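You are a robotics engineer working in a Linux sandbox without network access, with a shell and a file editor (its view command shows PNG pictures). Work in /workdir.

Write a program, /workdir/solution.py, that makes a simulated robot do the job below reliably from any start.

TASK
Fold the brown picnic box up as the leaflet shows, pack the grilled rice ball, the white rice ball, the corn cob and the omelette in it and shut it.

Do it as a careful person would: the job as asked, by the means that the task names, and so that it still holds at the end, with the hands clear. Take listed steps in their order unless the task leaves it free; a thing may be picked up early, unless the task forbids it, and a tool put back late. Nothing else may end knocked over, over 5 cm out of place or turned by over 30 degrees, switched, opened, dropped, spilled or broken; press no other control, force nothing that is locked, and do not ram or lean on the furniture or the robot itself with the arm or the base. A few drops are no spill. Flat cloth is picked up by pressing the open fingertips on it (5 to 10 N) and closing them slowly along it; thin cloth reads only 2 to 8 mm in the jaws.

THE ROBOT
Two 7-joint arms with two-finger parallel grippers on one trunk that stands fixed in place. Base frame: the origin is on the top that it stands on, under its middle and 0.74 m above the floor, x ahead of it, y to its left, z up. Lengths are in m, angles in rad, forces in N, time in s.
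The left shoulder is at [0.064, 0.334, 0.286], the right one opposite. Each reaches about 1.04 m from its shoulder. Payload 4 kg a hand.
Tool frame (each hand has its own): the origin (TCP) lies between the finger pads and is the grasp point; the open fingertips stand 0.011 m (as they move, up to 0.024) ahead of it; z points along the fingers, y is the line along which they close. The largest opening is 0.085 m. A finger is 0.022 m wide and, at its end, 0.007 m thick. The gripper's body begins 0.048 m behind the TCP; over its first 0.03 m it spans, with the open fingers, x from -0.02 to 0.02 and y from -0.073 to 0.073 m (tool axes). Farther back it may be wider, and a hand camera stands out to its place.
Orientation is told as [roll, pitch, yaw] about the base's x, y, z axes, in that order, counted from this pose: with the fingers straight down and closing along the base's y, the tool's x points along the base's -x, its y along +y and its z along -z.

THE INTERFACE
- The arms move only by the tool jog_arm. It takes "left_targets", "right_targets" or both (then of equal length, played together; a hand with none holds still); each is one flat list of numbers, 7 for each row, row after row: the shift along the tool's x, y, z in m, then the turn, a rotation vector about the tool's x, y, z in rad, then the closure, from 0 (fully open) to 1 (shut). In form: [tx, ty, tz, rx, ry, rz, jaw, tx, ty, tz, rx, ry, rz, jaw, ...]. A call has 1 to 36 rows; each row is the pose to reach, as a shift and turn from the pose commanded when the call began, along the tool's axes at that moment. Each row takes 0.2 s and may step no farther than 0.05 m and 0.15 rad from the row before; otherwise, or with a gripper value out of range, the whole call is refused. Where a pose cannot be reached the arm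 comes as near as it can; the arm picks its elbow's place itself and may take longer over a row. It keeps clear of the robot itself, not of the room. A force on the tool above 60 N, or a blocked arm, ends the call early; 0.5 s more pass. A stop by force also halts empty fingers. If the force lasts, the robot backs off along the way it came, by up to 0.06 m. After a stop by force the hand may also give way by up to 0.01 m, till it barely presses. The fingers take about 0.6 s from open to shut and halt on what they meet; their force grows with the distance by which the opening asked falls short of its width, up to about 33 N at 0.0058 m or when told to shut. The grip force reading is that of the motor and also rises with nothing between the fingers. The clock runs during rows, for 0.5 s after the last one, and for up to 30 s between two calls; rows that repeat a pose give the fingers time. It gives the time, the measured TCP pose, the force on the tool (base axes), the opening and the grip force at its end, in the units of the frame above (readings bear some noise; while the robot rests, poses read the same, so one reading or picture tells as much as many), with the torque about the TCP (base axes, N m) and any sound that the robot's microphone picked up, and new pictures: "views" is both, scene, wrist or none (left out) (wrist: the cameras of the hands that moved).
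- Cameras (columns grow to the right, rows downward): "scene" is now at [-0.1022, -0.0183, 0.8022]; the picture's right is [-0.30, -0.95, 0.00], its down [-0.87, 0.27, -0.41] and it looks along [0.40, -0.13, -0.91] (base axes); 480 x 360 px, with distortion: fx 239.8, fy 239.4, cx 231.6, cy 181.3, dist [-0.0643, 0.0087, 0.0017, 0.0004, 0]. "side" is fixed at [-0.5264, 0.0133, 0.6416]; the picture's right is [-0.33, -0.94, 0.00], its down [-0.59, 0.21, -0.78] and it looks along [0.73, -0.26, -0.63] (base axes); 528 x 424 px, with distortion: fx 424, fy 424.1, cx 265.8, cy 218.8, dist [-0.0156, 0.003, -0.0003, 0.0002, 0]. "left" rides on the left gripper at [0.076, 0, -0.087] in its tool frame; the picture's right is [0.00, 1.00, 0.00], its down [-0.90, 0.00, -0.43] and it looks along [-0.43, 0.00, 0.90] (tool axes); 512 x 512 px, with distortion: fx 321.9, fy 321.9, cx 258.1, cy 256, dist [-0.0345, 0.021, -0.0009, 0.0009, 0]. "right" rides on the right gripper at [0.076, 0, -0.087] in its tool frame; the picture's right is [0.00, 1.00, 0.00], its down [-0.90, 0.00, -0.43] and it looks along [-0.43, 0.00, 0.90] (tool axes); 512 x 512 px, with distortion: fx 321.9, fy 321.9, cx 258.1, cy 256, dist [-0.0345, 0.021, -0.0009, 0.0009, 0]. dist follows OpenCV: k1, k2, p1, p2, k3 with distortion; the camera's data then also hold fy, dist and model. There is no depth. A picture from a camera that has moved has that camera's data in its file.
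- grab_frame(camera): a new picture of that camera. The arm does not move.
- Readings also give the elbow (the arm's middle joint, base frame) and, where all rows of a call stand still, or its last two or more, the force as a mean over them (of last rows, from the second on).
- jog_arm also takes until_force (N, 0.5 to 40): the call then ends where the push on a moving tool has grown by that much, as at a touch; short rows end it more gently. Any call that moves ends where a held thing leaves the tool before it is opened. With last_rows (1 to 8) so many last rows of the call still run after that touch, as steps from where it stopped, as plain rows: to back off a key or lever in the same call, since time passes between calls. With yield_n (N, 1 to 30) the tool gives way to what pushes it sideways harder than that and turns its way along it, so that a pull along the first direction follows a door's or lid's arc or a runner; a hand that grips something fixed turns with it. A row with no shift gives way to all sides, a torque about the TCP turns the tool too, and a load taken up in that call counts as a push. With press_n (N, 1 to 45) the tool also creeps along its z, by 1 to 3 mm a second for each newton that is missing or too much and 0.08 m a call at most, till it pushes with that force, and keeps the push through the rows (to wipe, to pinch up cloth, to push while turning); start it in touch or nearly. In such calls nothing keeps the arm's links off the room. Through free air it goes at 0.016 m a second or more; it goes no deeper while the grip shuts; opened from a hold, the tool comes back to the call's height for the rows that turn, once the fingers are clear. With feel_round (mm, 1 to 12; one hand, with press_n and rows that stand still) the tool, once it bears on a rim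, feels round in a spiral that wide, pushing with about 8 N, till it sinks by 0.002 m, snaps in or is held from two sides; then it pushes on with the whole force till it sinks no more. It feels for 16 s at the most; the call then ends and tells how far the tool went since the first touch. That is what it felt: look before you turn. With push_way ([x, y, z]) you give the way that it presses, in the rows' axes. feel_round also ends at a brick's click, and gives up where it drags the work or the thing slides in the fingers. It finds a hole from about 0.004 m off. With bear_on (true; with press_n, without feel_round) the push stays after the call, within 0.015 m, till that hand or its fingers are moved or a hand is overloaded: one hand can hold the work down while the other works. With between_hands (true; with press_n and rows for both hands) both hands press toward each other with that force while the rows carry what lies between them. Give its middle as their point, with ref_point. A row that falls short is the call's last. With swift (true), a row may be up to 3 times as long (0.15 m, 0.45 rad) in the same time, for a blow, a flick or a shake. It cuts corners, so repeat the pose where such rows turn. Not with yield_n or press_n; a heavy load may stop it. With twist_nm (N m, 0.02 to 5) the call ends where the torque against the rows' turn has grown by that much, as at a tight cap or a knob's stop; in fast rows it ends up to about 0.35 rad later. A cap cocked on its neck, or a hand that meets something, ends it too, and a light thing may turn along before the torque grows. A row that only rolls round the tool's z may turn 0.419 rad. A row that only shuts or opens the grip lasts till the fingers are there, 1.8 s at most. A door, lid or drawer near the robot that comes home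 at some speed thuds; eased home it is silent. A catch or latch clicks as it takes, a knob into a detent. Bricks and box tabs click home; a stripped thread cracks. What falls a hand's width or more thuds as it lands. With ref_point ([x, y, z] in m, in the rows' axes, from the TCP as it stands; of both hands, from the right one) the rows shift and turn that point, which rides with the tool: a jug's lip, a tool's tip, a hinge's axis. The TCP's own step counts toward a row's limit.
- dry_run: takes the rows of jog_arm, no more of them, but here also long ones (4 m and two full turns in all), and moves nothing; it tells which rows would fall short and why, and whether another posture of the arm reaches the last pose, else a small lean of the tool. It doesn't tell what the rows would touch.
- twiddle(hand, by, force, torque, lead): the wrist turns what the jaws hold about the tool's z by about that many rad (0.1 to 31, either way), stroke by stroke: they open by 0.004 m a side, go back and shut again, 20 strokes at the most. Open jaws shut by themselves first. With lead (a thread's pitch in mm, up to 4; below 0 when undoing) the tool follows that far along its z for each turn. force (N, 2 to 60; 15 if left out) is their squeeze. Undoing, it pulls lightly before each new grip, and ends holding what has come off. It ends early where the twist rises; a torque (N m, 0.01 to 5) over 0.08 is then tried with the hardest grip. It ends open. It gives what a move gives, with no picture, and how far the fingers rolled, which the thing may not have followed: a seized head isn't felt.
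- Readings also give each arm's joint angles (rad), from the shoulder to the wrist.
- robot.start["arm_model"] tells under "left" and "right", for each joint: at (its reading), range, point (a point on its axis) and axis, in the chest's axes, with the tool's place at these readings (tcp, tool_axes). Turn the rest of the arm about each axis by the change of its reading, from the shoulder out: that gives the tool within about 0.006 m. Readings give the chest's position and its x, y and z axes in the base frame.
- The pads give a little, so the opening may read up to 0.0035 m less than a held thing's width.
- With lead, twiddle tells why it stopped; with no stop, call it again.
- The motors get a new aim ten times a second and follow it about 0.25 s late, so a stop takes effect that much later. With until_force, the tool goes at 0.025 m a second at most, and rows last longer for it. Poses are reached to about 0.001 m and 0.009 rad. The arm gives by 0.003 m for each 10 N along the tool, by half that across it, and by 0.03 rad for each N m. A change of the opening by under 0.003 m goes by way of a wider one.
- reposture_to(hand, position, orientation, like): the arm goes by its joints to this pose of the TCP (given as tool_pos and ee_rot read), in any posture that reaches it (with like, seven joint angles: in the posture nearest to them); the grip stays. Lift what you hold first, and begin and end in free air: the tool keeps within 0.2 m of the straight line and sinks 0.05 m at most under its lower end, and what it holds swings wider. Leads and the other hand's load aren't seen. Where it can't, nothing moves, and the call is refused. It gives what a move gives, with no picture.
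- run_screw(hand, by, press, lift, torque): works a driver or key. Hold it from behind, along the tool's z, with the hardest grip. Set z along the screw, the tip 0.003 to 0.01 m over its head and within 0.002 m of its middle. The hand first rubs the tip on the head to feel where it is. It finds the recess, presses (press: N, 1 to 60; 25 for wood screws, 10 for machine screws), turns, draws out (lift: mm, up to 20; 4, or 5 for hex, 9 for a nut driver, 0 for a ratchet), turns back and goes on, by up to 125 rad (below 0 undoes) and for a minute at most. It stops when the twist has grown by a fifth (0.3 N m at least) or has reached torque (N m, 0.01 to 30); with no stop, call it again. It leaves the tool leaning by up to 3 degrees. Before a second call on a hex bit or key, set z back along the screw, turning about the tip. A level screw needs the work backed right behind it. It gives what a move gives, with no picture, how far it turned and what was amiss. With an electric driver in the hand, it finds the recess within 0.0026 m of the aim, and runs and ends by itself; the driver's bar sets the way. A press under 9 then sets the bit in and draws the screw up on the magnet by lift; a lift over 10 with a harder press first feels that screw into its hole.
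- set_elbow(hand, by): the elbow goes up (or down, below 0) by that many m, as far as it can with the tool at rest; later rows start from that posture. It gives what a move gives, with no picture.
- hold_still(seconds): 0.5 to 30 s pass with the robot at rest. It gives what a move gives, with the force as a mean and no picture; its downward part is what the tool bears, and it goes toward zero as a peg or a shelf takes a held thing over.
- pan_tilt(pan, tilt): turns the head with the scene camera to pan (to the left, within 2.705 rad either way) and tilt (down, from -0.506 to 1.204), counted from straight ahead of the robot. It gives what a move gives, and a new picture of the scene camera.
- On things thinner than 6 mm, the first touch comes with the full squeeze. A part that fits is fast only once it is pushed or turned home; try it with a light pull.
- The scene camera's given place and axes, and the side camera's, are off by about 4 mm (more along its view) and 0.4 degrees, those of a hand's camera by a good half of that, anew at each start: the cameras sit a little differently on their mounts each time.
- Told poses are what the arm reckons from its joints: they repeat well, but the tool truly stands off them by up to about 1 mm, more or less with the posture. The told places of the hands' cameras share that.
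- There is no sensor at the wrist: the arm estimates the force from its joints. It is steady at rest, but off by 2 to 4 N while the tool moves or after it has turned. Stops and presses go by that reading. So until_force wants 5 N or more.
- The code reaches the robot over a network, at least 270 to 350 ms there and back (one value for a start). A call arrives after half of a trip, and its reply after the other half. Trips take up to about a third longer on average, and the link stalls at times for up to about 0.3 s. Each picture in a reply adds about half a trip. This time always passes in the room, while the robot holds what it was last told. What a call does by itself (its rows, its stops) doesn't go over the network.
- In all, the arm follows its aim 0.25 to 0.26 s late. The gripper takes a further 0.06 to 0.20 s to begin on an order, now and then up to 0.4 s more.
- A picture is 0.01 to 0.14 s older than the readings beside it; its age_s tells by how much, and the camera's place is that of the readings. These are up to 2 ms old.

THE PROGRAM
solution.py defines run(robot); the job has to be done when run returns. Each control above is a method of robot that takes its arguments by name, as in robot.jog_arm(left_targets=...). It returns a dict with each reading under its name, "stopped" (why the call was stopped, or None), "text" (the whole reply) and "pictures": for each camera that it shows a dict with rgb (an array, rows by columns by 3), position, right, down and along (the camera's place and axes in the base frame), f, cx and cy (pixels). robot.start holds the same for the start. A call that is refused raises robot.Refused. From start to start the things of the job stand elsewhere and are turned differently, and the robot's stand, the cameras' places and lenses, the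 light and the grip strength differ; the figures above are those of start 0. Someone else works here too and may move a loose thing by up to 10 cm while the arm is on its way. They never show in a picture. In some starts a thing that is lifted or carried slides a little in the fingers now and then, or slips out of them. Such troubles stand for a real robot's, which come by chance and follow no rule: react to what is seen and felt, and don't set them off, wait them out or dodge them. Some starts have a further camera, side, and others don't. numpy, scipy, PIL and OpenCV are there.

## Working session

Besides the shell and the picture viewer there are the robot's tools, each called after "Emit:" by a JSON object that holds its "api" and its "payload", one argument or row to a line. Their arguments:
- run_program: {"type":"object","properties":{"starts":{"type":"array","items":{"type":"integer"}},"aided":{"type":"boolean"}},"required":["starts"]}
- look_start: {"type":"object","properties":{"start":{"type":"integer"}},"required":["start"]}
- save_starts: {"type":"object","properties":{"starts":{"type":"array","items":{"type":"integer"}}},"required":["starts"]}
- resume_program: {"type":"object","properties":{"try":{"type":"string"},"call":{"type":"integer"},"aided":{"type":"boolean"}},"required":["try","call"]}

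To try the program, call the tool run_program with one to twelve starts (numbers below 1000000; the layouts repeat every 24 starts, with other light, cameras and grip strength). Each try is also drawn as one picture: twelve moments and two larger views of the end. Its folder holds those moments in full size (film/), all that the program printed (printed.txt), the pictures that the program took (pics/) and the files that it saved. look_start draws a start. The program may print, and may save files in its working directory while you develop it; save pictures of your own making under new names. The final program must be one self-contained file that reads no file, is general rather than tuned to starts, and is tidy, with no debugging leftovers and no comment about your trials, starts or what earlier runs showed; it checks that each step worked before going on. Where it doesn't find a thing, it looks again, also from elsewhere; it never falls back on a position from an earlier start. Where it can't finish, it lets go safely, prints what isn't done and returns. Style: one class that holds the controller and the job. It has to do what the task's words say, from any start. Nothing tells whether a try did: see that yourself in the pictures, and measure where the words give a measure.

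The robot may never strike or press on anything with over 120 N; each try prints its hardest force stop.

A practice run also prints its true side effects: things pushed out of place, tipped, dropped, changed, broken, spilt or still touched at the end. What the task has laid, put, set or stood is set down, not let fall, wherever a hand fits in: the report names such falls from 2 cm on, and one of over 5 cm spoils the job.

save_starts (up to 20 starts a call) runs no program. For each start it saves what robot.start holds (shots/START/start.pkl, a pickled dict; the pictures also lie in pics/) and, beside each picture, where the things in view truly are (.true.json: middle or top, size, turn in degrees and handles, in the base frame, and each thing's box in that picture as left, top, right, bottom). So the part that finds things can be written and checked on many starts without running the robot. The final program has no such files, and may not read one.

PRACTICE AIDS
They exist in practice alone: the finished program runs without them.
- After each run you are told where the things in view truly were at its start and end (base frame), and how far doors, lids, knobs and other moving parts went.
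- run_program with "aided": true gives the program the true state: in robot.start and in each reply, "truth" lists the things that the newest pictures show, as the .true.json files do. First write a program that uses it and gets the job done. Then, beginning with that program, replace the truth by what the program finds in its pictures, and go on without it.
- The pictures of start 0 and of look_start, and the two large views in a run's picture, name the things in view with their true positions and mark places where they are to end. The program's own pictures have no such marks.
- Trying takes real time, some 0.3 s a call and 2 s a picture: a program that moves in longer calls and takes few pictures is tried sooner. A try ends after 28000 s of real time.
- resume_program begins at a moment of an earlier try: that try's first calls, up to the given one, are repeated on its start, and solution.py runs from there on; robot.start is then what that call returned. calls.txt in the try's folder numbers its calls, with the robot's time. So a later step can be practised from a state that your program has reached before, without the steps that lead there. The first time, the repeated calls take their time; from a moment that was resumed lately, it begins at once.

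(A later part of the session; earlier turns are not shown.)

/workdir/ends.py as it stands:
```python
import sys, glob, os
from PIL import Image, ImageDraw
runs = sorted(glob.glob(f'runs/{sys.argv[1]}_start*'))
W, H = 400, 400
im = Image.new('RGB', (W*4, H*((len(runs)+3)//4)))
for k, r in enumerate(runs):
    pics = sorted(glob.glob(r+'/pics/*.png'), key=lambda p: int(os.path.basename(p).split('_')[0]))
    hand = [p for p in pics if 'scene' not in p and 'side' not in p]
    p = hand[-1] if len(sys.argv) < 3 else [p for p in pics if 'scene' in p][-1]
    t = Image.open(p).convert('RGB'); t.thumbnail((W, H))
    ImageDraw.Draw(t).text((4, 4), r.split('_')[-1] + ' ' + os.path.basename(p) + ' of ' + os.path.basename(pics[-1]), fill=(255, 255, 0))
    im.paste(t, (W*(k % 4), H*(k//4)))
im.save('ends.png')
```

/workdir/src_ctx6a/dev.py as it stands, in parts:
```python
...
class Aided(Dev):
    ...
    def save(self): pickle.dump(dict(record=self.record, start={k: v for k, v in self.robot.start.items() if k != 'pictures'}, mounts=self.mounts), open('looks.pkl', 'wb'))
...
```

Emit:
{"api": "run_program", "payload": {
  "starts": [170,171,173,176,177,178,179,180,181,186,188,189]
}}

```text
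start 170: the program ran to its end; ended at 1584 s after 614 calls; force stops 0; side effects: none; picture: runs/072_start170/film.png
truly, at the start (base frame, m): brown picnic box middle [0.167, -0.169, 0.002], turned 18.0 degrees; grilled rice ball middle [0.414, -0.471, 0.025], turned 29.0 degrees; brown picnic box inside top [0.167, -0.168, 0.003], turned 18.0 degrees; white rice ball middle [0.421, -0.309, 0.025], turned -9.0 degrees; corn cob middle [0.418, -0.394, 0.026], turned -1.0 degrees; omelette middle [0.422, -0.232, 0.023], turned 5.0 degrees; leaflet middle [0.353, 0.125, 0.133], turned -44.0 degrees; brown picnic box right side middle [0.274, -0.135, 0.002], turned to 0.0 degrees (shut 90.0, open 0.0); brown picnic box right back ear middle [0.24, -0.029, 0.002], turned to 0.0 degrees (shut 90.0, open 0.0); brown picnic box right front ear middle [0.309, -0.242, 0.002], turned to -0.0 degrees (shut 90.0, open 0.0); purple wipes tub middle [0.778, -0.509, 0.286], turned -155.0 degrees; brown picnic box right lid wing middle [0.196, 0.074, 0.002], turned to 0.0 degrees (shut 90.0, open 0.0); brown picnic box back wall middle [0.133, -0.062, 0.002], turned to -0.0 degrees (shut 90.0, open 0.0); pale serving board middle [0.419, -0.355, 0.006], turned -1.0 degrees; brown picnic box lid middle [0.1, 0.039, 0.002], turned to 0.0 degrees (shut 90.0, open 0.0); brown picnic box front wall middle [0.202, -0.276, 0.002], turned to -0.0 degrees (shut 90.0, open 0.0)
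truly, at the end (base frame, m): brown picnic box middle [0.076, -0.158, 0.002], turned -67.0 degrees; grilled rice ball middle [0.128, -0.181, 0.016], turned 171.0 degrees; brown picnic box inside top [0.077, -0.157, 0.003], turned -67.0 degrees; white rice ball middle [0.059, -0.205, 0.016], turned -69.0 degrees; corn cob middle [0.025, -0.135, 0.017], turned -97.0 degrees; omelette middle [0.098, -0.107, 0.014], turned 54.0 degrees
truly, parts that move: brown picnic box right side turns from 90 (shut) to 0 (open) degrees: 0 at the start, 0 to 160.5 on the way, 90 at the end; brown picnic box right back ear turns from 90 (shut) to 0 (open) degrees: 0 at the start, -77.3 to 92 on the way, 89.5 at the end; brown picnic box right front ear turns from 90 (shut) to 0 (open) degrees: -0 at the start, -77.4 to 91.9 on the way, 89.6 at the end; brown picnic box right lid wing turns from 90 (shut) to 0 (open) degrees: 0 at the start, 0 to 172 on the way, 99 at the end; brown picnic box back wall turns from 90 (shut) to 0 (open) degrees: -0 at the start, -0.7 to 90.5 on the way, 87.6 at the end; brown picnic box lid turns from 90 (shut) to 0 (open) degrees: 0 at the start, -1 to 92.4 on the way, 92.4 at the end; brown picnic box front wall turns from 90 (shut) to 0 (open) degrees: -0 at the start, -0.1 to 90.5 on the way, 89.4 at the end; brown picnic box wall top turns from 90 (shut) to 0 (open) degrees: -0 at the start, -0.5 to 98.3 on the way, 88.6 at the end

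start 171: the program ran to its end; ended at 2014 s after 744 calls; force stops 0; side effects: none; picture: runs/072_start171/film.png
truly, at the start (base frame, m): brown picnic box middle [0.035, 0.18, 0.002], turned 0.0 degrees; grilled rice ball middle [0.115, -0.154, 0.025], turned -41.0 degrees; brown picnic box inside top [0.035, 0.181, 0.003], turned 0.0 degrees; white rice ball middle [0.27, -0.104, 0.025], turned -79.0 degrees; corn cob middle [0.189, -0.132, 0.026], turned -71.0 degrees; omelette middle [0.342, -0.079, 0.023], turned -65.0 degrees; leaflet middle [0.419, 0.226, 0.133], turned -99.0 degrees; purple wipes tub middle [0.34, -0.56, 0.286], turned 160.0 degrees; pale serving board middle [0.226, -0.119, 0.006], turned -71.0 degrees; brown picnic box right side middle [0.148, 0.18, 0.002], turned to 0.0 degrees (shut 90.0, open 0.0); brown picnic box right front ear middle [0.147, 0.067, 0.002], turned to -0.0 degrees (shut 90.0, open 0.0); brown picnic box right back ear middle [0.147, 0.291, 0.002], turned to 0.0 degrees (shut 90.0, open 0.0)
truly, at the end (base frame, m): brown picnic box middle [0.051, 0.546, 0.002], turned -55.0 degrees; grilled rice ball middle [0.003, 0.556, 0.016], turned -54.0 degrees; brown picnic box inside top [0.052, 0.547, 0.003], turned -55.0 degrees; white rice ball middle [0.047, 0.494, 0.016], turned -143.0 degrees; corn cob middle [0.067, 0.604, 0.017], turned -117.0 degrees; omelette middle [0.107, 0.537, 0.014], turned -115.0 degrees; lid middle [0.34, -0.56, 0.341], turned 160.0 degrees
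truly, parts that move: brown picnic box right side turns from 90 (shut) to 0 (open) degrees: 0 at the start, 0 to 160.8 on the way, 90.2 at the end; brown picnic box right front ear turns from 90 (shut) to 0 (open) degrees: -0 at the start, -78.2 to 95.5 on the way, 89.6 at the end; brown picnic box right back ear turns from 90 (shut) to 0 (open) degrees: 0 at the start, -78.1 to 90 on the way, 89.5 at the end; brown picnic box front wall turns from 90 (shut) to 0 (open) degrees: -0 at the start, -0.1 to 90.5 on the way, 89.4 at the end; brown picnic box wall top turns from 90 (shut) to 0 (open) degrees: -0 at the start, -0.6 to 98.4 on the way, 91.5 at the end; brown picnic box inner wall turns from 90 (shut) to 0 (open) degrees: -0 at the start, -0 to 109.5 on the way, 87.7 at the end; brown picnic box back wall turns from 90 (shut) to 0 (open) degrees: -0 at the start, -0.6 to 90.5 on the way, 87.6 at the end; brown picnic box left front ear turns from 90 (shut) to 0 (open) degrees: -0 at the start, -78 to 95.2 on the way, 89.6 at the end
Trying again: the right hand was stopped (stopped in row 14 (right hand): the held thing left the tool; the commanded pose is now the measured one).

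start 173: the program ran to its end; ended at 1317 s after 489 calls; force stops 1, the hardest at 60 N; side effects: none; picture: runs/072_start173/film.png
truly, at the start (base frame, m): brown picnic box middle [0.32, -0.366, 0.002], turned 67.0 degrees; grilled rice ball middle [0.591, -0.538, 0.025], turned 5.0 degrees; brown picnic box inside top [0.318, -0.365, 0.003], turned 67.0 degrees; white rice ball middle [0.662, -0.392, 0.025], turned -33.0 degrees; corn cob middle [0.626, -0.469, 0.026], turned -25.0 degrees; omelette middle [0.693, -0.322, 0.023], turned -19.0 degrees; leaflet middle [0.484, -0.069, 0.133], turned -47.0 degrees; brown picnic box left side middle [0.276, -0.469, 0.002], turned to 0.0 degrees (shut 90.0, open 0.0); brown picnic box left front ear middle [0.38, -0.513, 0.002], turned to -0.0 degrees (shut 90.0, open 0.0); brown picnic box front wall middle [0.423, -0.409, 0.002], turned to -0.0 degrees (shut 90.0, open 0.0); brown picnic box wall top middle [0.45, -0.42, 0.002], turned to -0.0 degrees (shut 90.0, open 0.0); brown picnic box left back ear middle [0.173, -0.426, 0.002], turned to 0.0 degrees (shut 90.0, open 0.0); brown picnic box inner wall middle [0.476, -0.431, 0.002], turned to -0.0 degrees (shut 90.0, open 0.0); brown picnic box back wall middle [0.216, -0.323, 0.002], turned to -0.0 degrees (shut 90.0, open 0.0); brown picnic box right back ear middle [0.26, -0.219, 0.002], turned to 0.0 degrees (shut 90.0, open 0.0); brown picnic box right side middle [0.363, -0.262, 0.002], turned to 0.0 degrees (shut 90.0, open 0.0)
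truly, at the end (base frame, m): brown picnic box middle [0.36, -0.329, 0.002], turned 143.0 degrees; grilled rice ball middle [0.411, -0.325, 0.016], turned -36.0 degrees; brown picnic box inside top [0.359, -0.33, 0.003], turned 143.0 degrees; white rice ball middle [0.363, -0.384, 0.016], turned -37.0 degrees; corn cob middle [0.303, -0.342, 0.017], turned -38.0 degrees; omelette middle [0.354, -0.281, 0.014], turned -7.0 degrees
truly, parts that move: brown picnic box left side turns from 90 (shut) to 0 (open) degrees: 0 at the start, 0 to 160.9 on the way, 90.8 at the end; brown picnic box left front ear turns from 90 (shut) to 0 (open) degrees: -0 at the start, -78.6 to 102.3 on the way, 89.6 at the end; brown picnic box front wall turns from 90 (shut) to 0 (open) degrees: -0 at the start, -0.1 to 90.5 on the way, 89.4 at the end; brown picnic box wall top turns from 90 (shut) to 0 (open) degrees: -0 at the start, -1 to 98 on the way, 90 at the end; brown picnic box left back ear turns from 90 (shut) to 0 (open) degrees: 0 at the start, -78.6 to 90.8 on the way, 89.5 at the end; brown picnic box inner wall turns from 90 (shut) to 0 (open) degrees: -0 at the start, -0 to 109.4 on the way, 89.2 at the end; brown picnic box back wall turns from 90 (shut) to 0 (open) degrees: -0 at the start, -0.8 to 90.5 on the way, 87.6 at the end; brown picnic box right back ear turns from 90 (shut) to 0 (open) degrees: 0 at the start, -78.8 to 91.4 on the way, 89.6 at the end
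Trying again: the right hand was stopped (stopped in row 7 (left hand): the force on the tool passed its limit at 60 N (the readings are from after the stop); the commanded pose is now the measured one).

start 176: the program ran to its end; ended at 1307 s after 525 calls; force stops 0; side effects: none; picture: runs/072_start176/film.png
truly, at the start (base frame, m): brown picnic box middle [0.183, -0.192, 0.002], turned 51.0 degrees; grilled rice ball middle [0.577, -0.166, 0.025], turned 179.0 degrees; brown picnic box inside top [0.182, -0.19, 0.003], turned 51.0 degrees; white rice ball middle [0.491, -0.303, 0.025], turned 141.0 degrees; corn cob middle [0.536, -0.231, 0.026], turned 149.0 degrees; omelette middle [0.452, -0.369, 0.023], turned 155.0 degrees; leaflet middle [0.321, 0.088, 0.133], turned -54.0 degrees; brown picnic box right side middle [0.254, -0.105, 0.002], turned to 0.0 degrees (shut 90.0, open 0.0); brown picnic box right front ear middle [0.341, -0.176, 0.002], turned to -0.0 degrees (shut 90.0, open 0.0); brown picnic box right back ear middle [0.167, -0.034, 0.002], turned to 0.0 degrees (shut 90.0, open 0.0); purple wipes tub middle [0.778, -0.509, 0.286], turned -155.0 degrees; lid middle [0.778, -0.509, 0.341], turned -155.0 degrees; brown picnic box front wall middle [0.27, -0.263, 0.002], turned to -0.0 degrees (shut 90.0, open 0.0); brown picnic box wall top middle [0.292, -0.281, 0.002], turned to -0.0 degrees (shut 90.0, open 0.0); pale serving board middle [0.515, -0.264, 0.006], turned 149.0 degrees; brown picnic box inner wall middle [0.314, -0.299, 0.002], turned to -0.0 degrees (shut 90.0, open 0.0)
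truly, at the end (base frame, m): brown picnic box middle [0.178, -0.142, 0.002], turned -149.0 degrees; grilled rice ball middle [0.193, -0.088, 0.016], turned -29.0 degrees; brown picnic box inside top [0.179, -0.143, 0.003], turned -149.0 degrees; white rice ball middle [0.233, -0.169, 0.016], turned 151.0 degrees; corn cob middle [0.168, -0.204, 0.017], turned 152.0 degrees; omelette middle [0.132, -0.132, 0.014], turned -178.0 degrees
truly, parts that move: brown picnic box right side turns from 90 (shut) to 0 (open) degrees: 0 at the start, 0 to 161.1 on the way, 89.9 at the end; brown picnic box right front ear turns from 90 (shut) to 0 (open) degrees: -0 at the start, -78.8 to 94 on the way, 89.6 at the end; brown picnic box right back ear turns from 90 (shut) to 0 (open) degrees: 0 at the start, -78.9 to 92.7 on the way, 89.5 at the end; brown picnic box front wall turns from 90 (shut) to 0 (open) degrees: -0 at the start, -0.1 to 90.5 on the way, 89.5 at the end; brown picnic box wall top turns from 90 (shut) to 0 (open) degrees: -0 at the start, -0.4 to 97.7 on the way, 91.5 at the end; brown picnic box inner wall turns from 90 (shut) to 0 (open) degrees: -0 at the start, -0 to 109 on the way, 87.7 at the end; brown picnic box back wall turns from 90 (shut) to 0 (open) degrees: -0 at the start, -0.9 to 90.5 on the way, 87.5 at the end; brown picnic box right lid wing turns from 90 (shut) to 0 (open) degrees: 0 at the start, 0 to 172 on the way, 100.7 at the end

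start 177: the program ran to its end; ended at 1486 s after 556 calls; force stops 0; side effects: none; picture: runs/072_start177/film.png
truly, at the start (base frame, m): brown picnic box middle [0.1, -0.126, 0.002], turned 145.0 degrees; grilled rice ball middle [0.317, 0.017, 0.025], turned 76.0 degrees; brown picnic box inside top [0.099, -0.128, 0.003], turned 145.0 degrees; white rice ball middle [0.202, 0.132, 0.025], turned 38.0 degrees; corn cob middle [0.263, 0.072, 0.026], turned 46.0 degrees; omelette middle [0.146, 0.184, 0.023], turned 52.0 degrees; purple wipes tub middle [0.368, 0.495, 0.286], turned -65.0 degrees; lid middle [0.368, 0.495, 0.341], turned -65.0 degrees; brown picnic box left front ear middle [0.257, -0.098, 0.002], turned to -0.0 degrees (shut 90.0, open 0.0); brown picnic box left side middle [0.193, -0.19, 0.002], turned to 0.0 degrees (shut 90.0, open 0.0); pale serving board middle [0.235, 0.099, 0.006], turned 46.0 degrees; brown picnic box inner wall middle [0.197, 0.013, 0.002], turned to -0.0 degrees (shut 90.0, open 0.0); brown picnic box wall top middle [0.181, -0.01, 0.002], turned to -0.0 degrees (shut 90.0, open 0.0); brown picnic box front wall middle [0.165, -0.034, 0.002], turned to -0.0 degrees (shut 90.0, open 0.0)
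truly, at the end (base frame, m): brown picnic box middle [-0.128, -0.231, 0.002], turned 121.0 degrees; grilled rice ball middle [-0.125, -0.182, 0.016], turned 61.0 degrees; brown picnic box inside top [-0.129, -0.232, 0.003], turned 121.0 degrees; white rice ball middle [-0.195, -0.224, 0.016], turned 62.0 degrees; corn cob middle [-0.075, -0.248, 0.017], turned 60.0 degrees; omelette middle [-0.149, -0.284, 0.014], turned 91.0 degrees
truly, parts that move: brown picnic box left front ear turns from 90 (shut) to 0 (open) degrees: -0 at the start, -78.1 to 90.2 on the way, 89.6 at the end; brown picnic box left side turns from 90 (shut) to 0 (open) degrees: 0 at the start, 0 to 160.8 on the way, 90 at the end; brown picnic box inner wall turns from 90 (shut) to 0 (open) degrees: -0 at the start, -0 to 109.1 on the way, 87.8 at the end; brown picnic box wall top turns from 90 (shut) to 0 (open) degrees: -0 at the start, -0.8 to 98.1 on the way, 91.4 at the end; brown picnic box front wall turns from 90 (shut) to 0 (open) degrees: -0 at the start, -0.2 to 90.5 on the way, 89.4 at the end; brown picnic box right front ear turns from 90 (shut) to 0 (open) degrees: -0 at the start, -78.9 to 95.2 on the way, 89.6 at the end; brown picnic box back wall turns from 90 (shut) to 0 (open) degrees: -0 at the start, -0.9 to 90.5 on the way, 87.5 at the end; brown picnic box left back ear turns from 90 (shut) to 0 (open) degrees: 0 at the start, -78.1 to 90 on the way, 89.5 at the end

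start 178: the program ran to its end; ended at 1422 s after 557 calls; force stops 0; side effects: none; picture: runs/072_start178/film.png
truly, at the start (base frame, m): brown picnic box middle [0.053, 0.155, 0.002], turned -2.0 degrees; grilled rice ball middle [0.038, -0.168, 0.025], turned -52.0 degrees; brown picnic box inside top [0.053, 0.156, 0.003], turned -2.0 degrees; white rice ball middle [0.199, -0.149, 0.025], turned -90.0 degrees; corn cob middle [0.115, -0.16, 0.026], turned -82.0 degrees; omelette middle [0.275, -0.138, 0.023], turned -76.0 degrees; purple wipes tub middle [0.34, -0.56, 0.286], turned 160.0 degrees; lid middle [0.34, -0.56, 0.341], turned 160.0 degrees; pale serving board middle [0.153, -0.155, 0.006], turned -82.0 degrees; leaflet middle [0.455, 0.242, 0.133], turned -98.0 degrees
truly, at the end (base frame, m): brown picnic box middle [0.214, 0.087, 0.002], turned -3.0 degrees; grilled rice ball middle [0.252, 0.05, 0.016], turned -93.0 degrees; white rice ball middle [0.172, 0.055, 0.016], turned -94.0 degrees; corn cob middle [0.177, 0.132, 0.017], turned 178.0 degrees; omelette middle [0.255, 0.126, 0.014], turned -123.0 degrees; lid middle [0.34, -0.56, 0.341], turned 160.0 degrees; purple wipes tub middle [0.34, -0.56, 0.286], turned 160.0 degrees
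truly, parts that move: brown picnic box right front ear turns from 90 (shut) to 0 (open) degrees: -0 at the start, -78.9 to 90.7 on the way, 89.6 at the end; brown picnic box right side turns from 90 (shut) to 0 (open) degrees: 0 at the start, 0 to 161.1 on the way, 89.9 at the end; brown picnic box inner wall turns from 90 (shut) to 0 (open) degrees: -0 at the start, -0 to 108.2 on the way, 88.9 at the end; brown picnic box wall top turns from 90 (shut) to 0 (open) degrees: -0 at the start, -0.5 to 97.7 on the way, 90.3 at the end; brown picnic box front wall turns from 90 (shut) to 0 (open) degrees: -0 at the start, -0.4 to 90.4 on the way, 89.4 at the end; brown picnic box right back ear turns from 90 (shut) to 0 (open) degrees: 0 at the start, -78.9 to 91.9 on the way, 89.5 at the end; brown picnic box left front ear turns from 90 (shut) to 0 (open) degrees: -0 at the start, -76.8 to 89.9 on the way, 89.6 at the end; brown picnic box left side turns from 90 (shut) to 0 (open) degrees: 0 at the start, 0 to 160.9 on the way, 91.4 at the end

start 179: the program ran to its end; ended at 1269 s after 520 calls; force stops 0; side effects: none; picture: runs/072_start179/film.png
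truly, at the start (base frame, m): brown picnic box middle [0.149, 0.112, 0.002], turned 1.0 degrees; grilled rice ball middle [0.156, -0.191, 0.025], turned -44.0 degrees; brown picnic box inside top [0.149, 0.114, 0.003], turned 1.0 degrees; white rice ball middle [0.313, -0.15, 0.025], turned -82.0 degrees; corn cob middle [0.231, -0.173, 0.026], turned -74.0 degrees; omelette middle [0.387, -0.129, 0.023], turned -68.0 degrees; leaflet middle [0.411, 0.271, 0.133], turned -81.0 degrees; purple wipes tub middle [0.34, -0.56, 0.286], turned 160.0 degrees; lid middle [0.34, -0.56, 0.341], turned 160.0 degrees; brown picnic box right side middle [0.262, 0.114, 0.002], turned to 0.0 degrees (shut 90.0, open 0.0); brown picnic box right front ear middle [0.263, 0.002, 0.002], turned to -0.0 degrees (shut 90.0, open 0.0); brown picnic box right back ear middle [0.26, 0.226, 0.002], turned to 0.0 degrees (shut 90.0, open 0.0); pale serving board middle [0.269, -0.162, 0.006], turned -74.0 degrees; brown picnic box right lid wing middle [0.247, 0.336, 0.002], turned to 0.0 degrees (shut 90.0, open 0.0); brown picnic box front wall middle [0.151, 0.0, 0.002], turned to -0.0 degrees (shut 90.0, open 0.0); brown picnic box back wall middle [0.148, 0.224, 0.002], turned to -0.0 degrees (shut 90.0, open 0.0)
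truly, at the end (base frame, m): brown picnic box middle [0.181, 0.0, 0.002], turned -1.0 degrees; grilled rice ball middle [0.223, -0.029, 0.016], turned -61.0 degrees; brown picnic box inside top [0.181, 0.002, 0.003], turned -1.0 degrees; white rice ball middle [0.224, 0.039, 0.016], turned -121.0 degrees; corn cob middle [0.141, -0.035, 0.017], turned -61.0 degrees; omelette middle [0.148, 0.047, 0.014], turned -31.0 degrees; lid middle [0.34, -0.56, 0.341], turned 160.0 degrees; purple wipes tub middle [0.34, -0.56, 0.286], turned 160.0 degrees
truly, parts that move: brown picnic box right side turns from 90 (shut) to 0 (open) degrees: 0 at the start, 0 to 161.3 on the way, 90 at the end; brown picnic box right front ear turns from 90 (shut) to 0 (open) degrees: -0 at the start, -78.9 to 91.1 on the way, 89.6 at the end; brown picnic box right back ear turns from 90 (shut) to 0 (open) degrees: 0 at the start, -78.9 to 90.7 on the way, 89.5 at the end; brown picnic box right lid wing turns from 90 (shut) to 0 (open) degrees: 0 at the start, 0 to 172 on the way, 99.1 at the end; brown picnic box front wall turns from 90 (shut) to 0 (open) degrees: -0 at the start, -0.1 to 90.5 on the way, 89.5 at the end; brown picnic box back wall turns from 90 (shut) to 0 (open) degrees: -0 at the start, -0.2 to 90.5 on the way, 87.5 at the end; brown picnic box wall top turns from 90 (shut) to 0 (open) degrees: -0 at the start, -0.8 to 98.4 on the way, 91.4 at the end; brown picnic box left side turns from 90 (shut) to 0 (open) degrees: 0 at the start, 0 to 160.7 on the way, 91.3 at the end

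start 180: the program ran to its end; ended at 1173 s after 467 calls; force stops 0; side effects: none; picture: runs/072_start180/film.png
truly, at the start (base frame, m): brown picnic box middle [0.233, -0.206, 0.002], turned 54.0 degrees; grilled rice ball middle [0.313, -0.549, 0.025], turned -6.0 degrees; brown picnic box inside top [0.232, -0.205, 0.003], turned 54.0 degrees; white rice ball middle [0.41, -0.42, 0.025], turned -44.0 degrees; corn cob middle [0.36, -0.488, 0.026], turned -36.0 degrees; omelette middle [0.455, -0.357, 0.023], turned -30.0 degrees; leaflet middle [0.385, 0.072, 0.133], turned -47.0 degrees; pale serving board middle [0.383, -0.457, 0.006], turned -36.0 degrees; brown picnic box right side middle [0.299, -0.115, 0.002], turned to 0.0 degrees (shut 90.0, open 0.0); brown picnic box right front ear middle [0.39, -0.181, 0.002], turned to -0.0 degrees (shut 90.0, open 0.0); brown picnic box right back ear middle [0.208, -0.049, 0.002], turned to 0.0 degrees (shut 90.0, open 0.0); brown picnic box inner wall middle [0.37, -0.305, 0.002], turned to -0.0 degrees (shut 90.0, open 0.0); brown picnic box wall top middle [0.347, -0.289, 0.002], turned to -0.0 degrees (shut 90.0, open 0.0); brown picnic box left front ear middle [0.258, -0.362, 0.002], turned to -0.0 degrees (shut 90.0, open 0.0); brown picnic box front wall middle [0.324, -0.272, 0.002], turned to -0.0 degrees (shut 90.0, open 0.0); brown picnic box back wall middle [0.142, -0.14, 0.002], turned to -0.0 degrees (shut 90.0, open 0.0)
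truly, at the end (base frame, m): brown picnic box middle [0.305, -0.266, 0.002], turned 46.0 degrees; grilled rice ball middle [0.298, -0.315, 0.016], turned 101.0 degrees; brown picnic box inside top [0.304, -0.265, 0.003], turned 46.0 degrees; white rice ball middle [0.355, -0.26, 0.016], turned -44.0 degrees; corn cob middle [0.244, -0.263, 0.017], turned -42.0 degrees; omelette middle [0.301, -0.21, 0.014], turned -14.0 degrees
truly, parts that move: brown picnic box right side turns from 90 (shut) to 0 (open) degrees: 0 at the start, 0 to 160.8 on the way, 89.9 at the end; brown picnic box right front ear turns from 90 (shut) to 0 (open) degrees: -0 at the start, -78.1 to 90.4 on the way, 89.6 at the end; brown picnic box right back ear turns from 90 (shut) to 0 (open) degrees: 0 at the start, -78.1 to 92.8 on the way, 89.5 at the end; brown picnic box inner wall turns from 90 (shut) to 0 (open) degrees: -0 at the start, -0 to 108.9 on the way, 86.8 at the end; brown picnic box wall top turns from 90 (shut) to 0 (open) degrees: -0 at the start, -0.7 to 98.1 on the way, 92.4 at the end; brown picnic box left front ear turns from 90 (shut) to 0 (open) degrees: -0 at the start, -50.9 to 91.2 on the way, 89.6 at the end; brown picnic box front wall turns from 90 (shut) to 0 (open) degrees: -0 at the start, -0.2 to 90.5 on the way, 89.5 at the end; brown picnic box back wall turns from 90 (shut) to 0 (open) degrees: -0 at the start, -0.7 to 90.5 on the way, 87.6 at the end

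start 181: the program ran to its end; ended at 1216 s after 499 calls; force stops 0; side effects: none; picture: runs/072_start181/film.png
truly, at the start (base frame, m): brown picnic box middle [0.288, -0.327, 0.002], turned 54.0 degrees; grilled rice ball middle [0.429, -0.551, 0.025], turned -38.0 degrees; brown picnic box inside top [0.286, -0.326, 0.003], turned 54.0 degrees; white rice ball middle [0.58, -0.493, 0.025], turned -76.0 degrees; corn cob middle [0.501, -0.524, 0.026], turned -68.0 degrees; omelette middle [0.651, -0.464, 0.023], turned -62.0 degrees; leaflet middle [0.383, 0.0, 0.133], turned -48.0 degrees; pale serving board middle [0.537, -0.51, 0.006], turned -68.0 degrees; brown picnic box inner wall middle [0.425, -0.427, 0.002], turned to -0.0 degrees (shut 90.0, open 0.0); brown picnic box right back ear middle [0.264, -0.171, 0.002], turned to 0.0 degrees (shut 90.0, open 0.0); brown picnic box left front ear middle [0.313, -0.484, 0.002], turned to -0.0 degrees (shut 90.0, open 0.0); brown picnic box wall top middle [0.402, -0.411, 0.002], turned to -0.0 degrees (shut 90.0, open 0.0); brown picnic box front wall middle [0.378, -0.394, 0.002], turned to -0.0 degrees (shut 90.0, open 0.0); brown picnic box right side middle [0.354, -0.237, 0.002], turned to 0.0 degrees (shut 90.0, open 0.0); brown picnic box right lid wing middle [0.168, -0.114, 0.002], turned to 0.0 degrees (shut 90.0, open 0.0); brown picnic box right front ear middle [0.445, -0.303, 0.002], turned to -0.0 degrees (shut 90.0, open 0.0)
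truly, at the end (base frame, m): brown picnic box middle [0.449, -0.351, 0.002], turned 118.0 degrees; grilled rice ball middle [0.425, -0.408, 0.016], turned -61.0 degrees; brown picnic box inside top [0.447, -0.352, 0.003], turned 118.0 degrees; white rice ball middle [0.497, -0.367, 0.016], turned -63.0 degrees; corn cob middle [0.461, -0.299, 0.017], turned -61.0 degrees; omelette middle [0.395, -0.337, 0.014], turned -2.0 degrees
truly, parts that move: brown picnic box inner wall turns from 90 (shut) to 0 (open) degrees: -0 at the start, -0 to 109.5 on the way, 87.8 at the end; brown picnic box right back ear turns from 90 (shut) to 0 (open) degrees: 0 at the start, -78.8 to 92.8 on the way, 89.5 at the end; brown picnic box left front ear turns from 90 (shut) to 0 (open) degrees: -0 at the start, -74.6 to 90.8 on the way, 89.6 at the end; brown picnic box wall top turns from 90 (shut) to 0 (open) degrees: -0 at the start, -0.7 to 97.6 on the way, 91.4 at the end; brown picnic box front wall turns from 90 (shut) to 0 (open) degrees: -0 at the start, -0.1 to 90.5 on the way, 89.4 at the end; brown picnic box right side turns from 90 (shut) to 0 (open) degrees: 0 at the start, 0 to 161.2 on the way, 90 at the end; brown picnic box right lid wing turns from 90 (shut) to 0 (open) degrees: 0 at the start, 0 to 172 on the way, 100.8 at the end; brown picnic box right front ear turns from 90 (shut) to 0 (open) degrees: -0 at the start, -78.9 to 93.5 on the way, 89.6 at the end

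start 186: the program ran to its end; ended at 1114 s after 440 calls; force stops 0; side effects: none; picture: runs/072_start186/film.png
truly, at the start (base frame, m): brown picnic box middle [0.29, -0.365, 0.002], turned 47.0 degrees; grilled rice ball middle [0.578, -0.338, 0.025], turned -138.0 degrees; brown picnic box inside top [0.288, -0.364, 0.003], turned 47.0 degrees; white rice ball middle [0.61, -0.497, 0.025], turned -176.0 degrees; corn cob middle [0.592, -0.414, 0.026], turned -168.0 degrees; omelette middle [0.626, -0.572, 0.023], turned -162.0 degrees; leaflet middle [0.413, -0.004, 0.133], turned -32.0 degrees; brown picnic box left front ear middle [0.295, -0.524, 0.002], turned to -0.0 degrees (shut 90.0, open 0.0); brown picnic box wall top middle [0.393, -0.462, 0.002], turned to -0.0 degrees (shut 90.0, open 0.0); brown picnic box inner wall middle [0.413, -0.481, 0.002], turned to -0.0 degrees (shut 90.0, open 0.0); brown picnic box front wall middle [0.372, -0.442, 0.002], turned to -0.0 degrees (shut 90.0, open 0.0); brown picnic box left side middle [0.213, -0.447, 0.002], turned to 0.0 degrees (shut 90.0, open 0.0); brown picnic box right front ear middle [0.448, -0.36, 0.002], turned to -0.0 degrees (shut 90.0, open 0.0); brown picnic box right back ear middle [0.285, -0.207, 0.002], turned to 0.0 degrees (shut 90.0, open 0.0); brown picnic box right lid wing middle [0.197, -0.139, 0.002], turned to 0.0 degrees (shut 90.0, open 0.0); brown picnic box right side middle [0.366, -0.283, 0.002], turned to 0.0 degrees (shut 90.0, open 0.0)
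truly, at the end (base frame, m): brown picnic box middle [0.365, -0.297, 0.002], turned 147.0 degrees; grilled rice ball middle [0.372, -0.363, 0.016], turned -153.0 degrees; brown picnic box inside top [0.364, -0.298, 0.003], turned 147.0 degrees; white rice ball middle [0.415, -0.289, 0.016], turned 147.0 degrees; corn cob middle [0.306, -0.314, 0.017], turned 178.0 degrees; omelette middle [0.353, -0.251, 0.014], turned 117.0 degrees
truly, parts that move: brown picnic box left front ear turns from 90 (shut) to 0 (open) degrees: -0 at the start, -76.2 to 92.1 on the way, 89.6 at the end; brown picnic box wall top turns from 90 (shut) to 0 (open) degrees: -0 at the start, -0 to 98.3 on the way, 92.1 at the end; brown picnic box inner wall turns from 90 (shut) to 0 (open) degrees: -0 at the start, -0 to 108.6 on the way, 87.1 at the end; brown picnic box front wall turns from 90 (shut) to 0 (open) degrees: -0 at the start, -0.1 to 90.4 on the way, 89.5 at the end; brown picnic box left side turns from 90 (shut) to 0 (open) degrees: 0 at the start, 0 to 160.2 on the way, 89.8 at the end; brown picnic box right front ear turns from 90 (shut) to 0 (open) degrees: -0 at the start, -78.9 to 91.2 on the way, 89.6 at the end; brown picnic box right back ear turns from 90 (shut) to 0 (open) degrees: 0 at the start, -78.9 to 96.2 on the way, 89.5 at the end; brown picnic box right lid wing turns from 90 (shut) to 0 (open) degrees: 0 at the start, 0 to 172 on the way, 99.4 at the end

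start 188: the program ran to its end; ended at 1439 s after 564 calls; force stops 0; side effects: none; picture: runs/072_start188/film.png
truly, at the start (base frame, m): brown picnic box middle [0.227, -0.24, 0.002], turned 36.0 degrees; grilled rice ball middle [0.324, -0.493, 0.025], turned -29.0 degrees; brown picnic box inside top [0.226, -0.238, 0.003], turned 36.0 degrees; white rice ball middle [0.465, -0.413, 0.025], turned -67.0 degrees; corn cob middle [0.391, -0.456, 0.026], turned -59.0 degrees; omelette middle [0.531, -0.373, 0.023], turned -53.0 degrees; leaflet middle [0.336, 0.038, 0.133], turned -57.0 degrees; brown picnic box right back ear middle [0.252, -0.084, 0.002], turned to 0.0 degrees (shut 90.0, open 0.0); brown picnic box right side middle [0.318, -0.174, 0.002], turned to 0.0 degrees (shut 90.0, open 0.0); brown picnic box right lid wing middle [0.18, 0.0, 0.002], turned to 0.0 degrees (shut 90.0, open 0.0); pale serving board middle [0.425, -0.436, 0.006], turned -59.0 degrees; brown picnic box right front ear middle [0.383, -0.266, 0.002], turned to -0.0 degrees (shut 90.0, open 0.0); brown picnic box back wall middle [0.161, -0.149, 0.002], turned to -0.0 degrees (shut 90.0, open 0.0); brown picnic box inner wall middle [0.325, -0.378, 0.002], turned to -0.0 degrees (shut 90.0, open 0.0); brown picnic box lid middle [0.099, -0.062, 0.002], turned to 0.0 degrees (shut 90.0, open 0.0); brown picnic box wall top middle [0.309, -0.355, 0.002], turned to -0.0 degrees (shut 90.0, open 0.0)
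truly, at the end (base frame, m): brown picnic box middle [0.283, -0.264, 0.002], turned 39.0 degrees; grilled rice ball middle [0.334, -0.259, 0.016], turned -20.0 degrees; brown picnic box inside top [0.282, -0.263, 0.003], turned 39.0 degrees; white rice ball middle [0.291, -0.207, 0.016], turned -80.0 degrees; corn cob middle [0.277, -0.317, 0.017], turned -51.0 degrees; omelette middle [0.229, -0.251, 0.014], turned 9.0 degrees
truly, parts that move: brown picnic box right back ear turns from 90 (shut) to 0 (open) degrees: 0 at the start, -78.9 to 92 on the way, 89.5 at the end; brown picnic box right side turns from 90 (shut) to 0 (open) degrees: 0 at the start, 0 to 161.2 on the way, 90.2 at the end; brown picnic box right lid wing turns from 90 (shut) to 0 (open) degrees: 0 at the start, 0 to 172 on the way, 99.2 at the end; brown picnic box right front ear turns from 90 (shut) to 0 (open) degrees: -0 at the start, -78.9 to 90.8 on the way, 89.6 at the end; brown picnic box back wall turns from 90 (shut) to 0 (open) degrees: -0 at the start, -1.6 to 90.5 on the way, 87.6 at the end; brown picnic box inner wall turns from 90 (shut) to 0 (open) degrees: -0 at the start, -0 to 109.6 on the way, 88.3 at the end; brown picnic box lid turns from 90 (shut) to 0 (open) degrees: 0 at the start, -0.6 to 92.5 on the way, 92.5 at the end; brown picnic box wall top turns from 90 (shut) to 0 (open) degrees: -0 at the start, -0 to 98 on the way, 90.9 at the end

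start 189: the program ran to its end; ended at 1484 s after 565 calls; force stops 1, the hardest at 60 N; side effects: none; picture: runs/072_start189/film.png
truly, at the start (base frame, m): brown picnic box middle [0.241, -0.371, 0.002], turned 46.0 degrees; grilled rice ball middle [0.382, -0.581, 0.025], turned -15.0 degrees; brown picnic box inside top [0.24, -0.37, 0.003], turned 46.0 degrees; white rice ball middle [0.499, -0.469, 0.025], turned -53.0 degrees; corn cob middle [0.438, -0.528, 0.026], turned -45.0 degrees; omelette middle [0.553, -0.414, 0.023], turned -39.0 degrees; leaflet middle [0.388, -0.025, 0.133], turned -47.0 degrees; pale serving board middle [0.466, -0.501, 0.006], turned -45.0 degrees; brown picnic box inner wall middle [0.363, -0.489, 0.002], turned to -0.0 degrees (shut 90.0, open 0.0); brown picnic box wall top middle [0.343, -0.47, 0.002], turned to -0.0 degrees (shut 90.0, open 0.0); brown picnic box front wall middle [0.322, -0.449, 0.002], turned to -0.0 degrees (shut 90.0, open 0.0); brown picnic box right front ear middle [0.4, -0.369, 0.002], turned to -0.0 degrees (shut 90.0, open 0.0); brown picnic box left front ear middle [0.244, -0.53, 0.002], turned to -0.0 degrees (shut 90.0, open 0.0); brown picnic box right side middle [0.32, -0.291, 0.002], turned to 0.0 degrees (shut 90.0, open 0.0); brown picnic box left side middle [0.163, -0.451, 0.002], turned to 0.0 degrees (shut 90.0, open 0.0)
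truly, at the end (base frame, m): brown picnic box middle [0.299, -0.279, 0.002], turned 52.0 degrees; grilled rice ball middle [0.346, -0.263, 0.016], turned -13.0 degrees; brown picnic box inside top [0.298, -0.278, 0.003], turned 52.0 degrees; white rice ball middle [0.284, -0.217, 0.016], turned -8.0 degrees; corn cob middle [0.305, -0.334, 0.017], turned -37.0 degrees; omelette middle [0.243, -0.284, 0.014], turned -8.0 degrees
truly, parts that move: brown picnic box inner wall turns from 90 (shut) to 0 (open) degrees: -0 at the start, -0 to 109 on the way, 89.4 at the end; brown picnic box wall top turns from 90 (shut) to 0 (open) degrees: -0 at the start, -0.7 to 97.9 on the way, 89.8 at the end; brown picnic box front wall turns from 90 (shut) to 0 (open) degrees: -0 at the start, -0.2 to 90.5 on the way, 89.4 at the end; brown picnic box right front ear turns from 90 (shut) to 0 (open) degrees: -0 at the start, -78.9 to 90.4 on the way, 89.6 at the end; brown picnic box left front ear turns from 90 (shut) to 0 (open) degrees: -0 at the start, -55.3 to 94.3 on the way, 89.6 at the end; brown picnic box right side turns from 90 (shut) to 0 (open) degrees: 0 at the start, 0 to 161.1 on the way, 90.1 at the end; brown picnic box left side turns from 90 (shut) to 0 (open) degrees: 0 at the start, 0 to 155.8 on the way, 89.9 at the end; brown picnic box right back ear turns from 90 (shut) to 0 (open) degrees: 0 at the start, -78.9 to 90 on the way, 89.5 at the end
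Trying again: the right hand was stopped (stopped in row 15 (left hand): the force on the tool passed its limit at 60 N (the readings are from after the stop); the commanded pose is now the measured one).
```

```bash
cd /workdir; cp solution.py solution_072.py; cmp solution.py runs/072_start170/solution.py && echo same; python3 ends.py 072; python3 - <<'EOF'
import numpy as np
E={170:((0.076,-0.158,-67),[(0.128,-0.181),(0.059,-0.205),(0.025,-0.135),(0.098,-0.107)]),
171:((0.051,0.546,-55),[(0.003,0.556),(0.047,0.494),(0.067,0.604),(0.107,0.537)]),
173:((0.36,-0.329,143),[(0.411,-0.325),(0.363,-0.384),(0.303,-0.342),(0.354,-0.281)]),
176:((0.178,-0.142,-149),[(0.193,-0.088),(0.233,-0.169),(0.168,-0.204),(0.132,-0.132)]),
177:((-0.128,-0.231,121),[(-0.125,-0.182),(-0.195,-0.224),(-0.075,-0.248),(-0.149,-0.284)]),
178:((0.214,0.087,-3),[(0.252,0.05),(0.172,0.055),(0.177,0.132),(0.255,0.126)]),
179:((0.181,0.0,-1),[(0.223,-0.029),(0.224,0.039),(0.141,-0.035),(0.148,0.047)]),
180:((0.305,-0.266,46),[(0.298,-0.315),(0.355,-0.26),(0.244,-0.263),(0.301,-0.21)]),
181:((0.449,-0.351,118),[(0.425,-0.408),(0.497,-0.367),(0.461,-0.299),(0.395,-0.337)]),
186:((0.365,-0.297,147),[(0.372,-0.363),(0.415,-0.289),(0.306,-0.314),(0.353,-0.251)]),
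188:((0.283,-0.264,39),[(0.334,-0.259),(0.291,-0.207),(0.277,-0.317),(0.229,-0.251)]),
189:((0.299,-0.279,52),[(0.346,-0.263),(0.284,-0.217),(0.305,-0.334),(0.243,-0.284)])}
for s,((x,y,a),f) in E.items():
    c,n=np.cos(np.radians(a)),np.sin(np.radians(a))
    print(s, int(np.abs((np.array(f)-[x,y])@np.array([[c,-n],[n,c]])).max()*1000), end=' | ')
EOF
echo; for r in 072_start171 072_start173 072_start189 070_start183; do echo $r; grep pan_tilt runs/$r/calls.txt | awk '{printf "%s@%s ",$1,$2} END{print ""}'; grep hold_still runs/$r/calls.txt | awk '{printf "%s@%s ",$1,$2} END{print ""}'; done; sed -n 1,140p src/d_look.py | grep -n "def survey" -A45
```

```text
same
170 41 | 171 46 | 173 44 | 176 51 | 177 53 | 178 43 | 179 46 | 180 45 | 181 47 | 186 51 | 188 44 | 189 49 | 
072_start171
1@2.9 2@5.5 3@8.0 4@10.5 28@109.1 268@735.3 614@1653.8 615@1656.4 616@1659.0 617@1661.5 647@1757.7 
69@220.3 119@357.5 332@934.6 405@1103.8 427@1165.0 483@1335.1 523@1437.1 605@1635.9 726@1965.1 
072_start173
1@2.3 2@4.8 3@7.4 4@9.9 28@107.1 181@498.4 182@501.0 183@503.5 184@506.1 214@652.9 
36@133.6 56@193.5 146@428.0 267@790.9 288@844.7 329@950.5 363@1038.7 474@1275.5 
072_start189
1@2.2 2@4.7 3@7.2 4@9.7 31@97.2 87@232.3 88@234.8 89@237.3 90@239.8 116@364.4 
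38@122.1 143@426.0 264@734.1 315@850.7 354@964.2 415@1149.9 434@1198.6 555@1460.5 
070_start183
1@2.0 2@4.7 3@7.4 4@10.0 33@129.6 450@1255.8 451@1258.4 452@1261.0 453@1263.5 484@1384.5 
41@156.4 73@254.1 111@363.3 215@624.1 295@811.5 337@927.8 387@1087.5 421@1185.5 441@1239.4 565@1562.5 
69:    def survey(self):
70-        """Look all round, then closely, and find the table and everything on it."""
71-        if self.box is not None:
72-            self.withdraw()
73-        aside = self.random.uniform(-.3, .3)
74-        views = [self.turn_head(pan + aside, 1.15) for pan in (-2.25, -.75, .75, 2.25)]
75-        self.find_table(self.corrected(views))
76-        for hand in HANDS:
77-            self.back_out(hand)
78-        views += self.find_box(views)
79-        leaflet = search(self.corrected(views), PATTERNS["leaflet"], self.leaflet, (.02, .02, 4), (.005, .005, 1))
80-        self.leaflet = leaflet.frame
81-        views += self.find_board(views)
82-        self.find_foods(views)
83-
84-    def find_table(self, views):
85-        """Find the table and the leaflet, which faces away from the counter."""
86-        table = search(views, PATTERNS["table"], np.eye(4), (.64, .64, 90), (.04, .04, 5))
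87-        leaflet = search(views, PATTERNS["leaflet"], table.frame, (*TABLE_HALF, 180), (.025, .025, 9))
88-        if table.match < 0.4 or leaflet.match < 0.42:
89-            raise Trouble("the table and the leaflet cannot be made out")
90-        self.table = table.frame @ flat_pose(0, 0, 180 * (table.frame[:, 0] @ leaflet.frame[:, 1] < 0))
91-        self.leaflet = leaflet.frame
92-
93-    def find_box(self, views):
94-        """Find the box anywhere on the table and measure it with the hands' cameras; returns the new views."""
95-        found = search(self.past_leaflet(self.corrected(views)), box_pattern(EZ, self.angles), self.table,
96-                       (*TABLE_HALF, 180), (.025, .025, 7.5))
97-        middle = EY * np.percentile(card_points([self.angles])[:, 1], (0, 100)).mean()
98-        guesses = [found.frame, found.frame @ pose(2 * middle, turn(EZ, 180))]
99-        if self.box is None:
100-            self.box = found.frame
101-        else:
102-            guesses += [self.box] + [found.frame @ flat_pose(0, 0, yaw) for yaw in (90, 270)]
103-        close = [view for hand in HANDS for view in self.look_closely(placed(found.frame, middle), 0.42, [hand])]
104-        self.measure_box(LOOSE, close + views, guesses)
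105-        return close
106-
107-    def find_board(self, views):
108-        """Find the serving board, looking into blind spots if need be; returns the new views."""
109-        new, target = [], None
110-        for _ in range(8):
111-            seen = self.past_box(self.past_leaflet(self.corrected(views + new)))
112-            found = search(seen, PATTERNS["board"], self.table, (*TABLE_HALF, 90), (.02, .02, 10))
113-            likely = found.match > 0.5 and found.share > 0.4
114-            if likely and target is not None and np.linalg.norm(target - found.frame[:3, 3]) < 0.08:
```

View /workdir/ends.png

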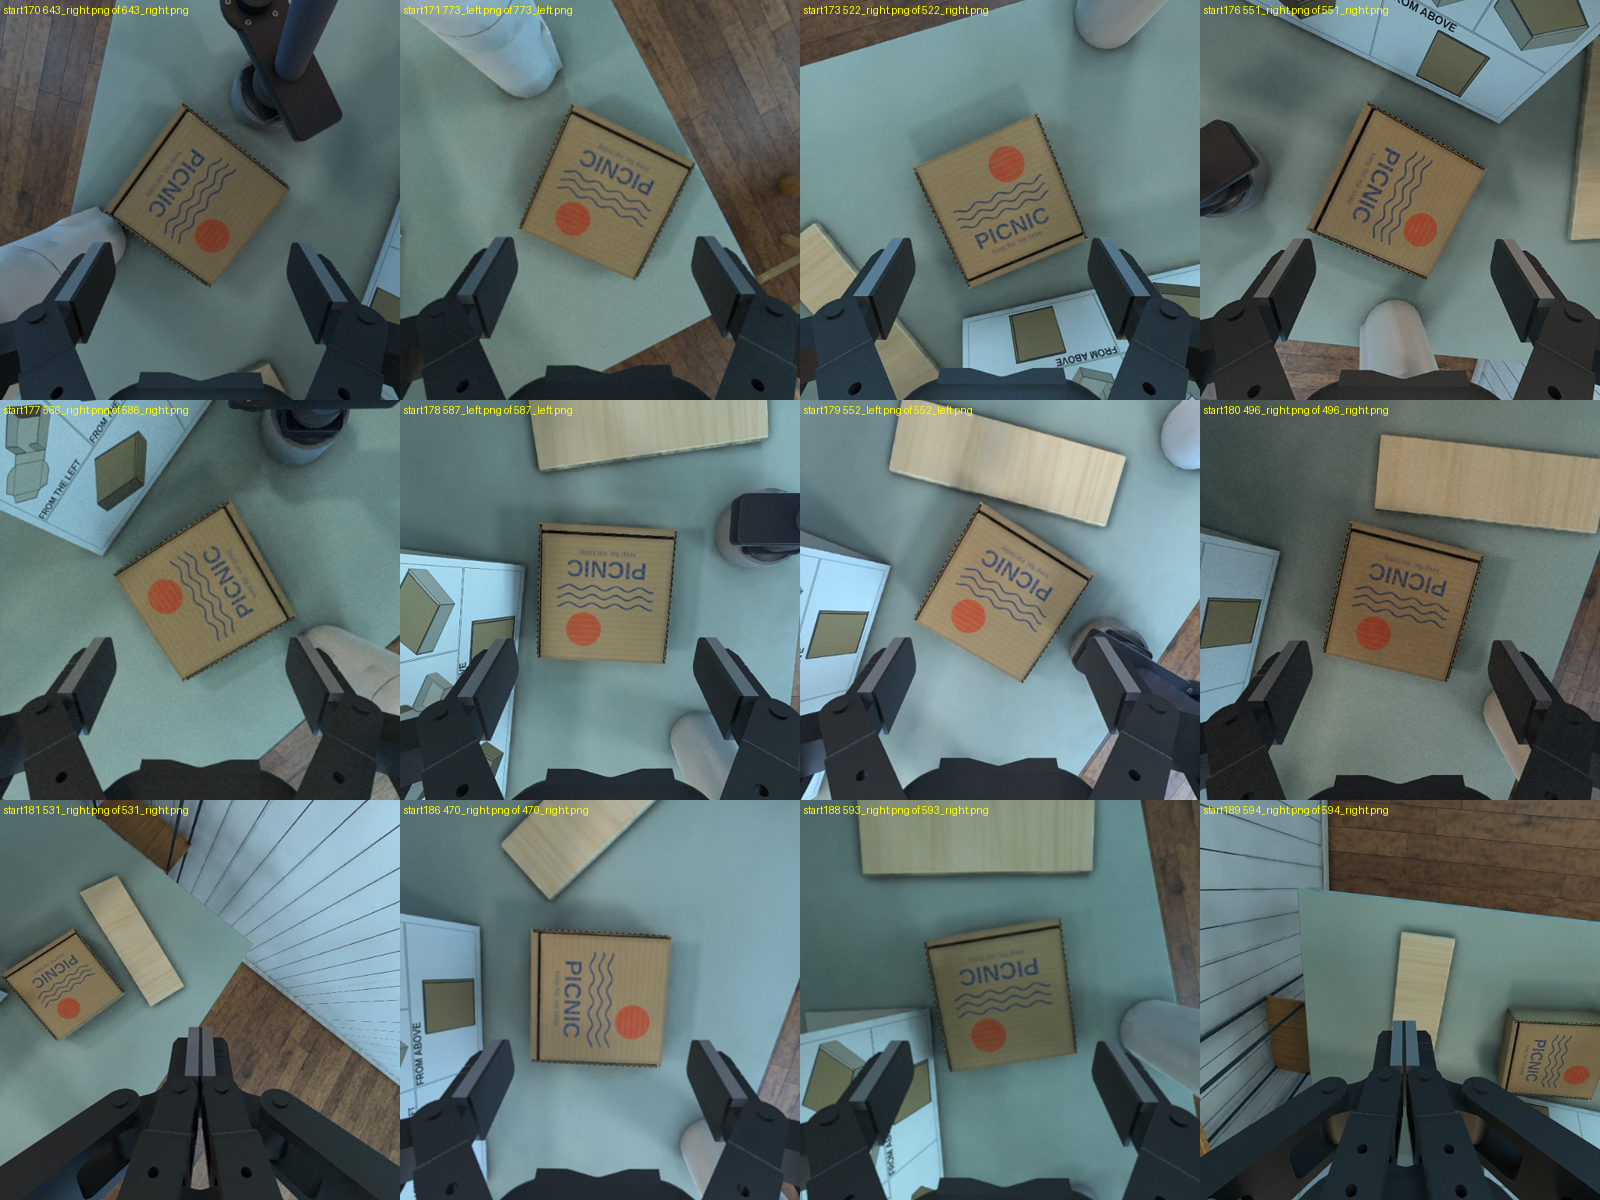

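```bash
cd /workdir && python3 - <<'EOF'
import glob, os
from PIL import Image, ImageDraw
rows=[('072_start171',632,700),('070_start183',468,535),('072_start173',195,250),('072_start189',100,150)]
W=320
im=Image.new('RGB',(W*6,W*4))
for j,(r,a,b) in enumerate(rows):
    n=lambda p:int(os.path.basename(p).split('_')[0])
    pics=[p for p in sorted(glob.glob(f'runs/{r}/pics/*.png'),key=n) if a-25<=n(p)<=b and 'scene' not in p]
    print(r,[os.path.basename(p)[:-4] for p in pics])
    if len(pics)>6: pics=[pics[round(i*(len(pics)-1)/5)] for i in range(6)]
    for k,p in enumerate(pics):
        t=Image.open(p).convert('RGB'); t.thumbnail((W,W)); ImageDraw.Draw(t).text((4,4),r[4:]+' '+os.path.basename(p),fill=(255,255,0)); im.paste(t,(W*k,W*j))
im.save('incidents.png')
EOF
```

```text
072_start171 ['609_left', '610_left', '616_left', '621_left', '629_right', '631_right', '652_left', '659_right', '662_right', '664_right', '667_right', '669_right', '680_left', '681_right', '682_right', '689_right', '691_right']
070_start183 ['450_left', '451_right', '460_left', '461_right', '467_right', '469_right', '489_left', '495_right', '499_right', '501_right', '503_right', '506_right', '508_right', '518_right', '519_right', '523_right', '525_right', '535_right']
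072_start173 ['170_right', '179_left', '180_right', '191_left', '192_right', '221_left', '228_right', '232_right', '235_right', '238_right', '249_left', '250_right']
072_start189 ['075_right', '090_left', '091_right', '118_left', '125_right', '128_right', '132_right', '143_left', '144_right', '149_left', '150_right']
```

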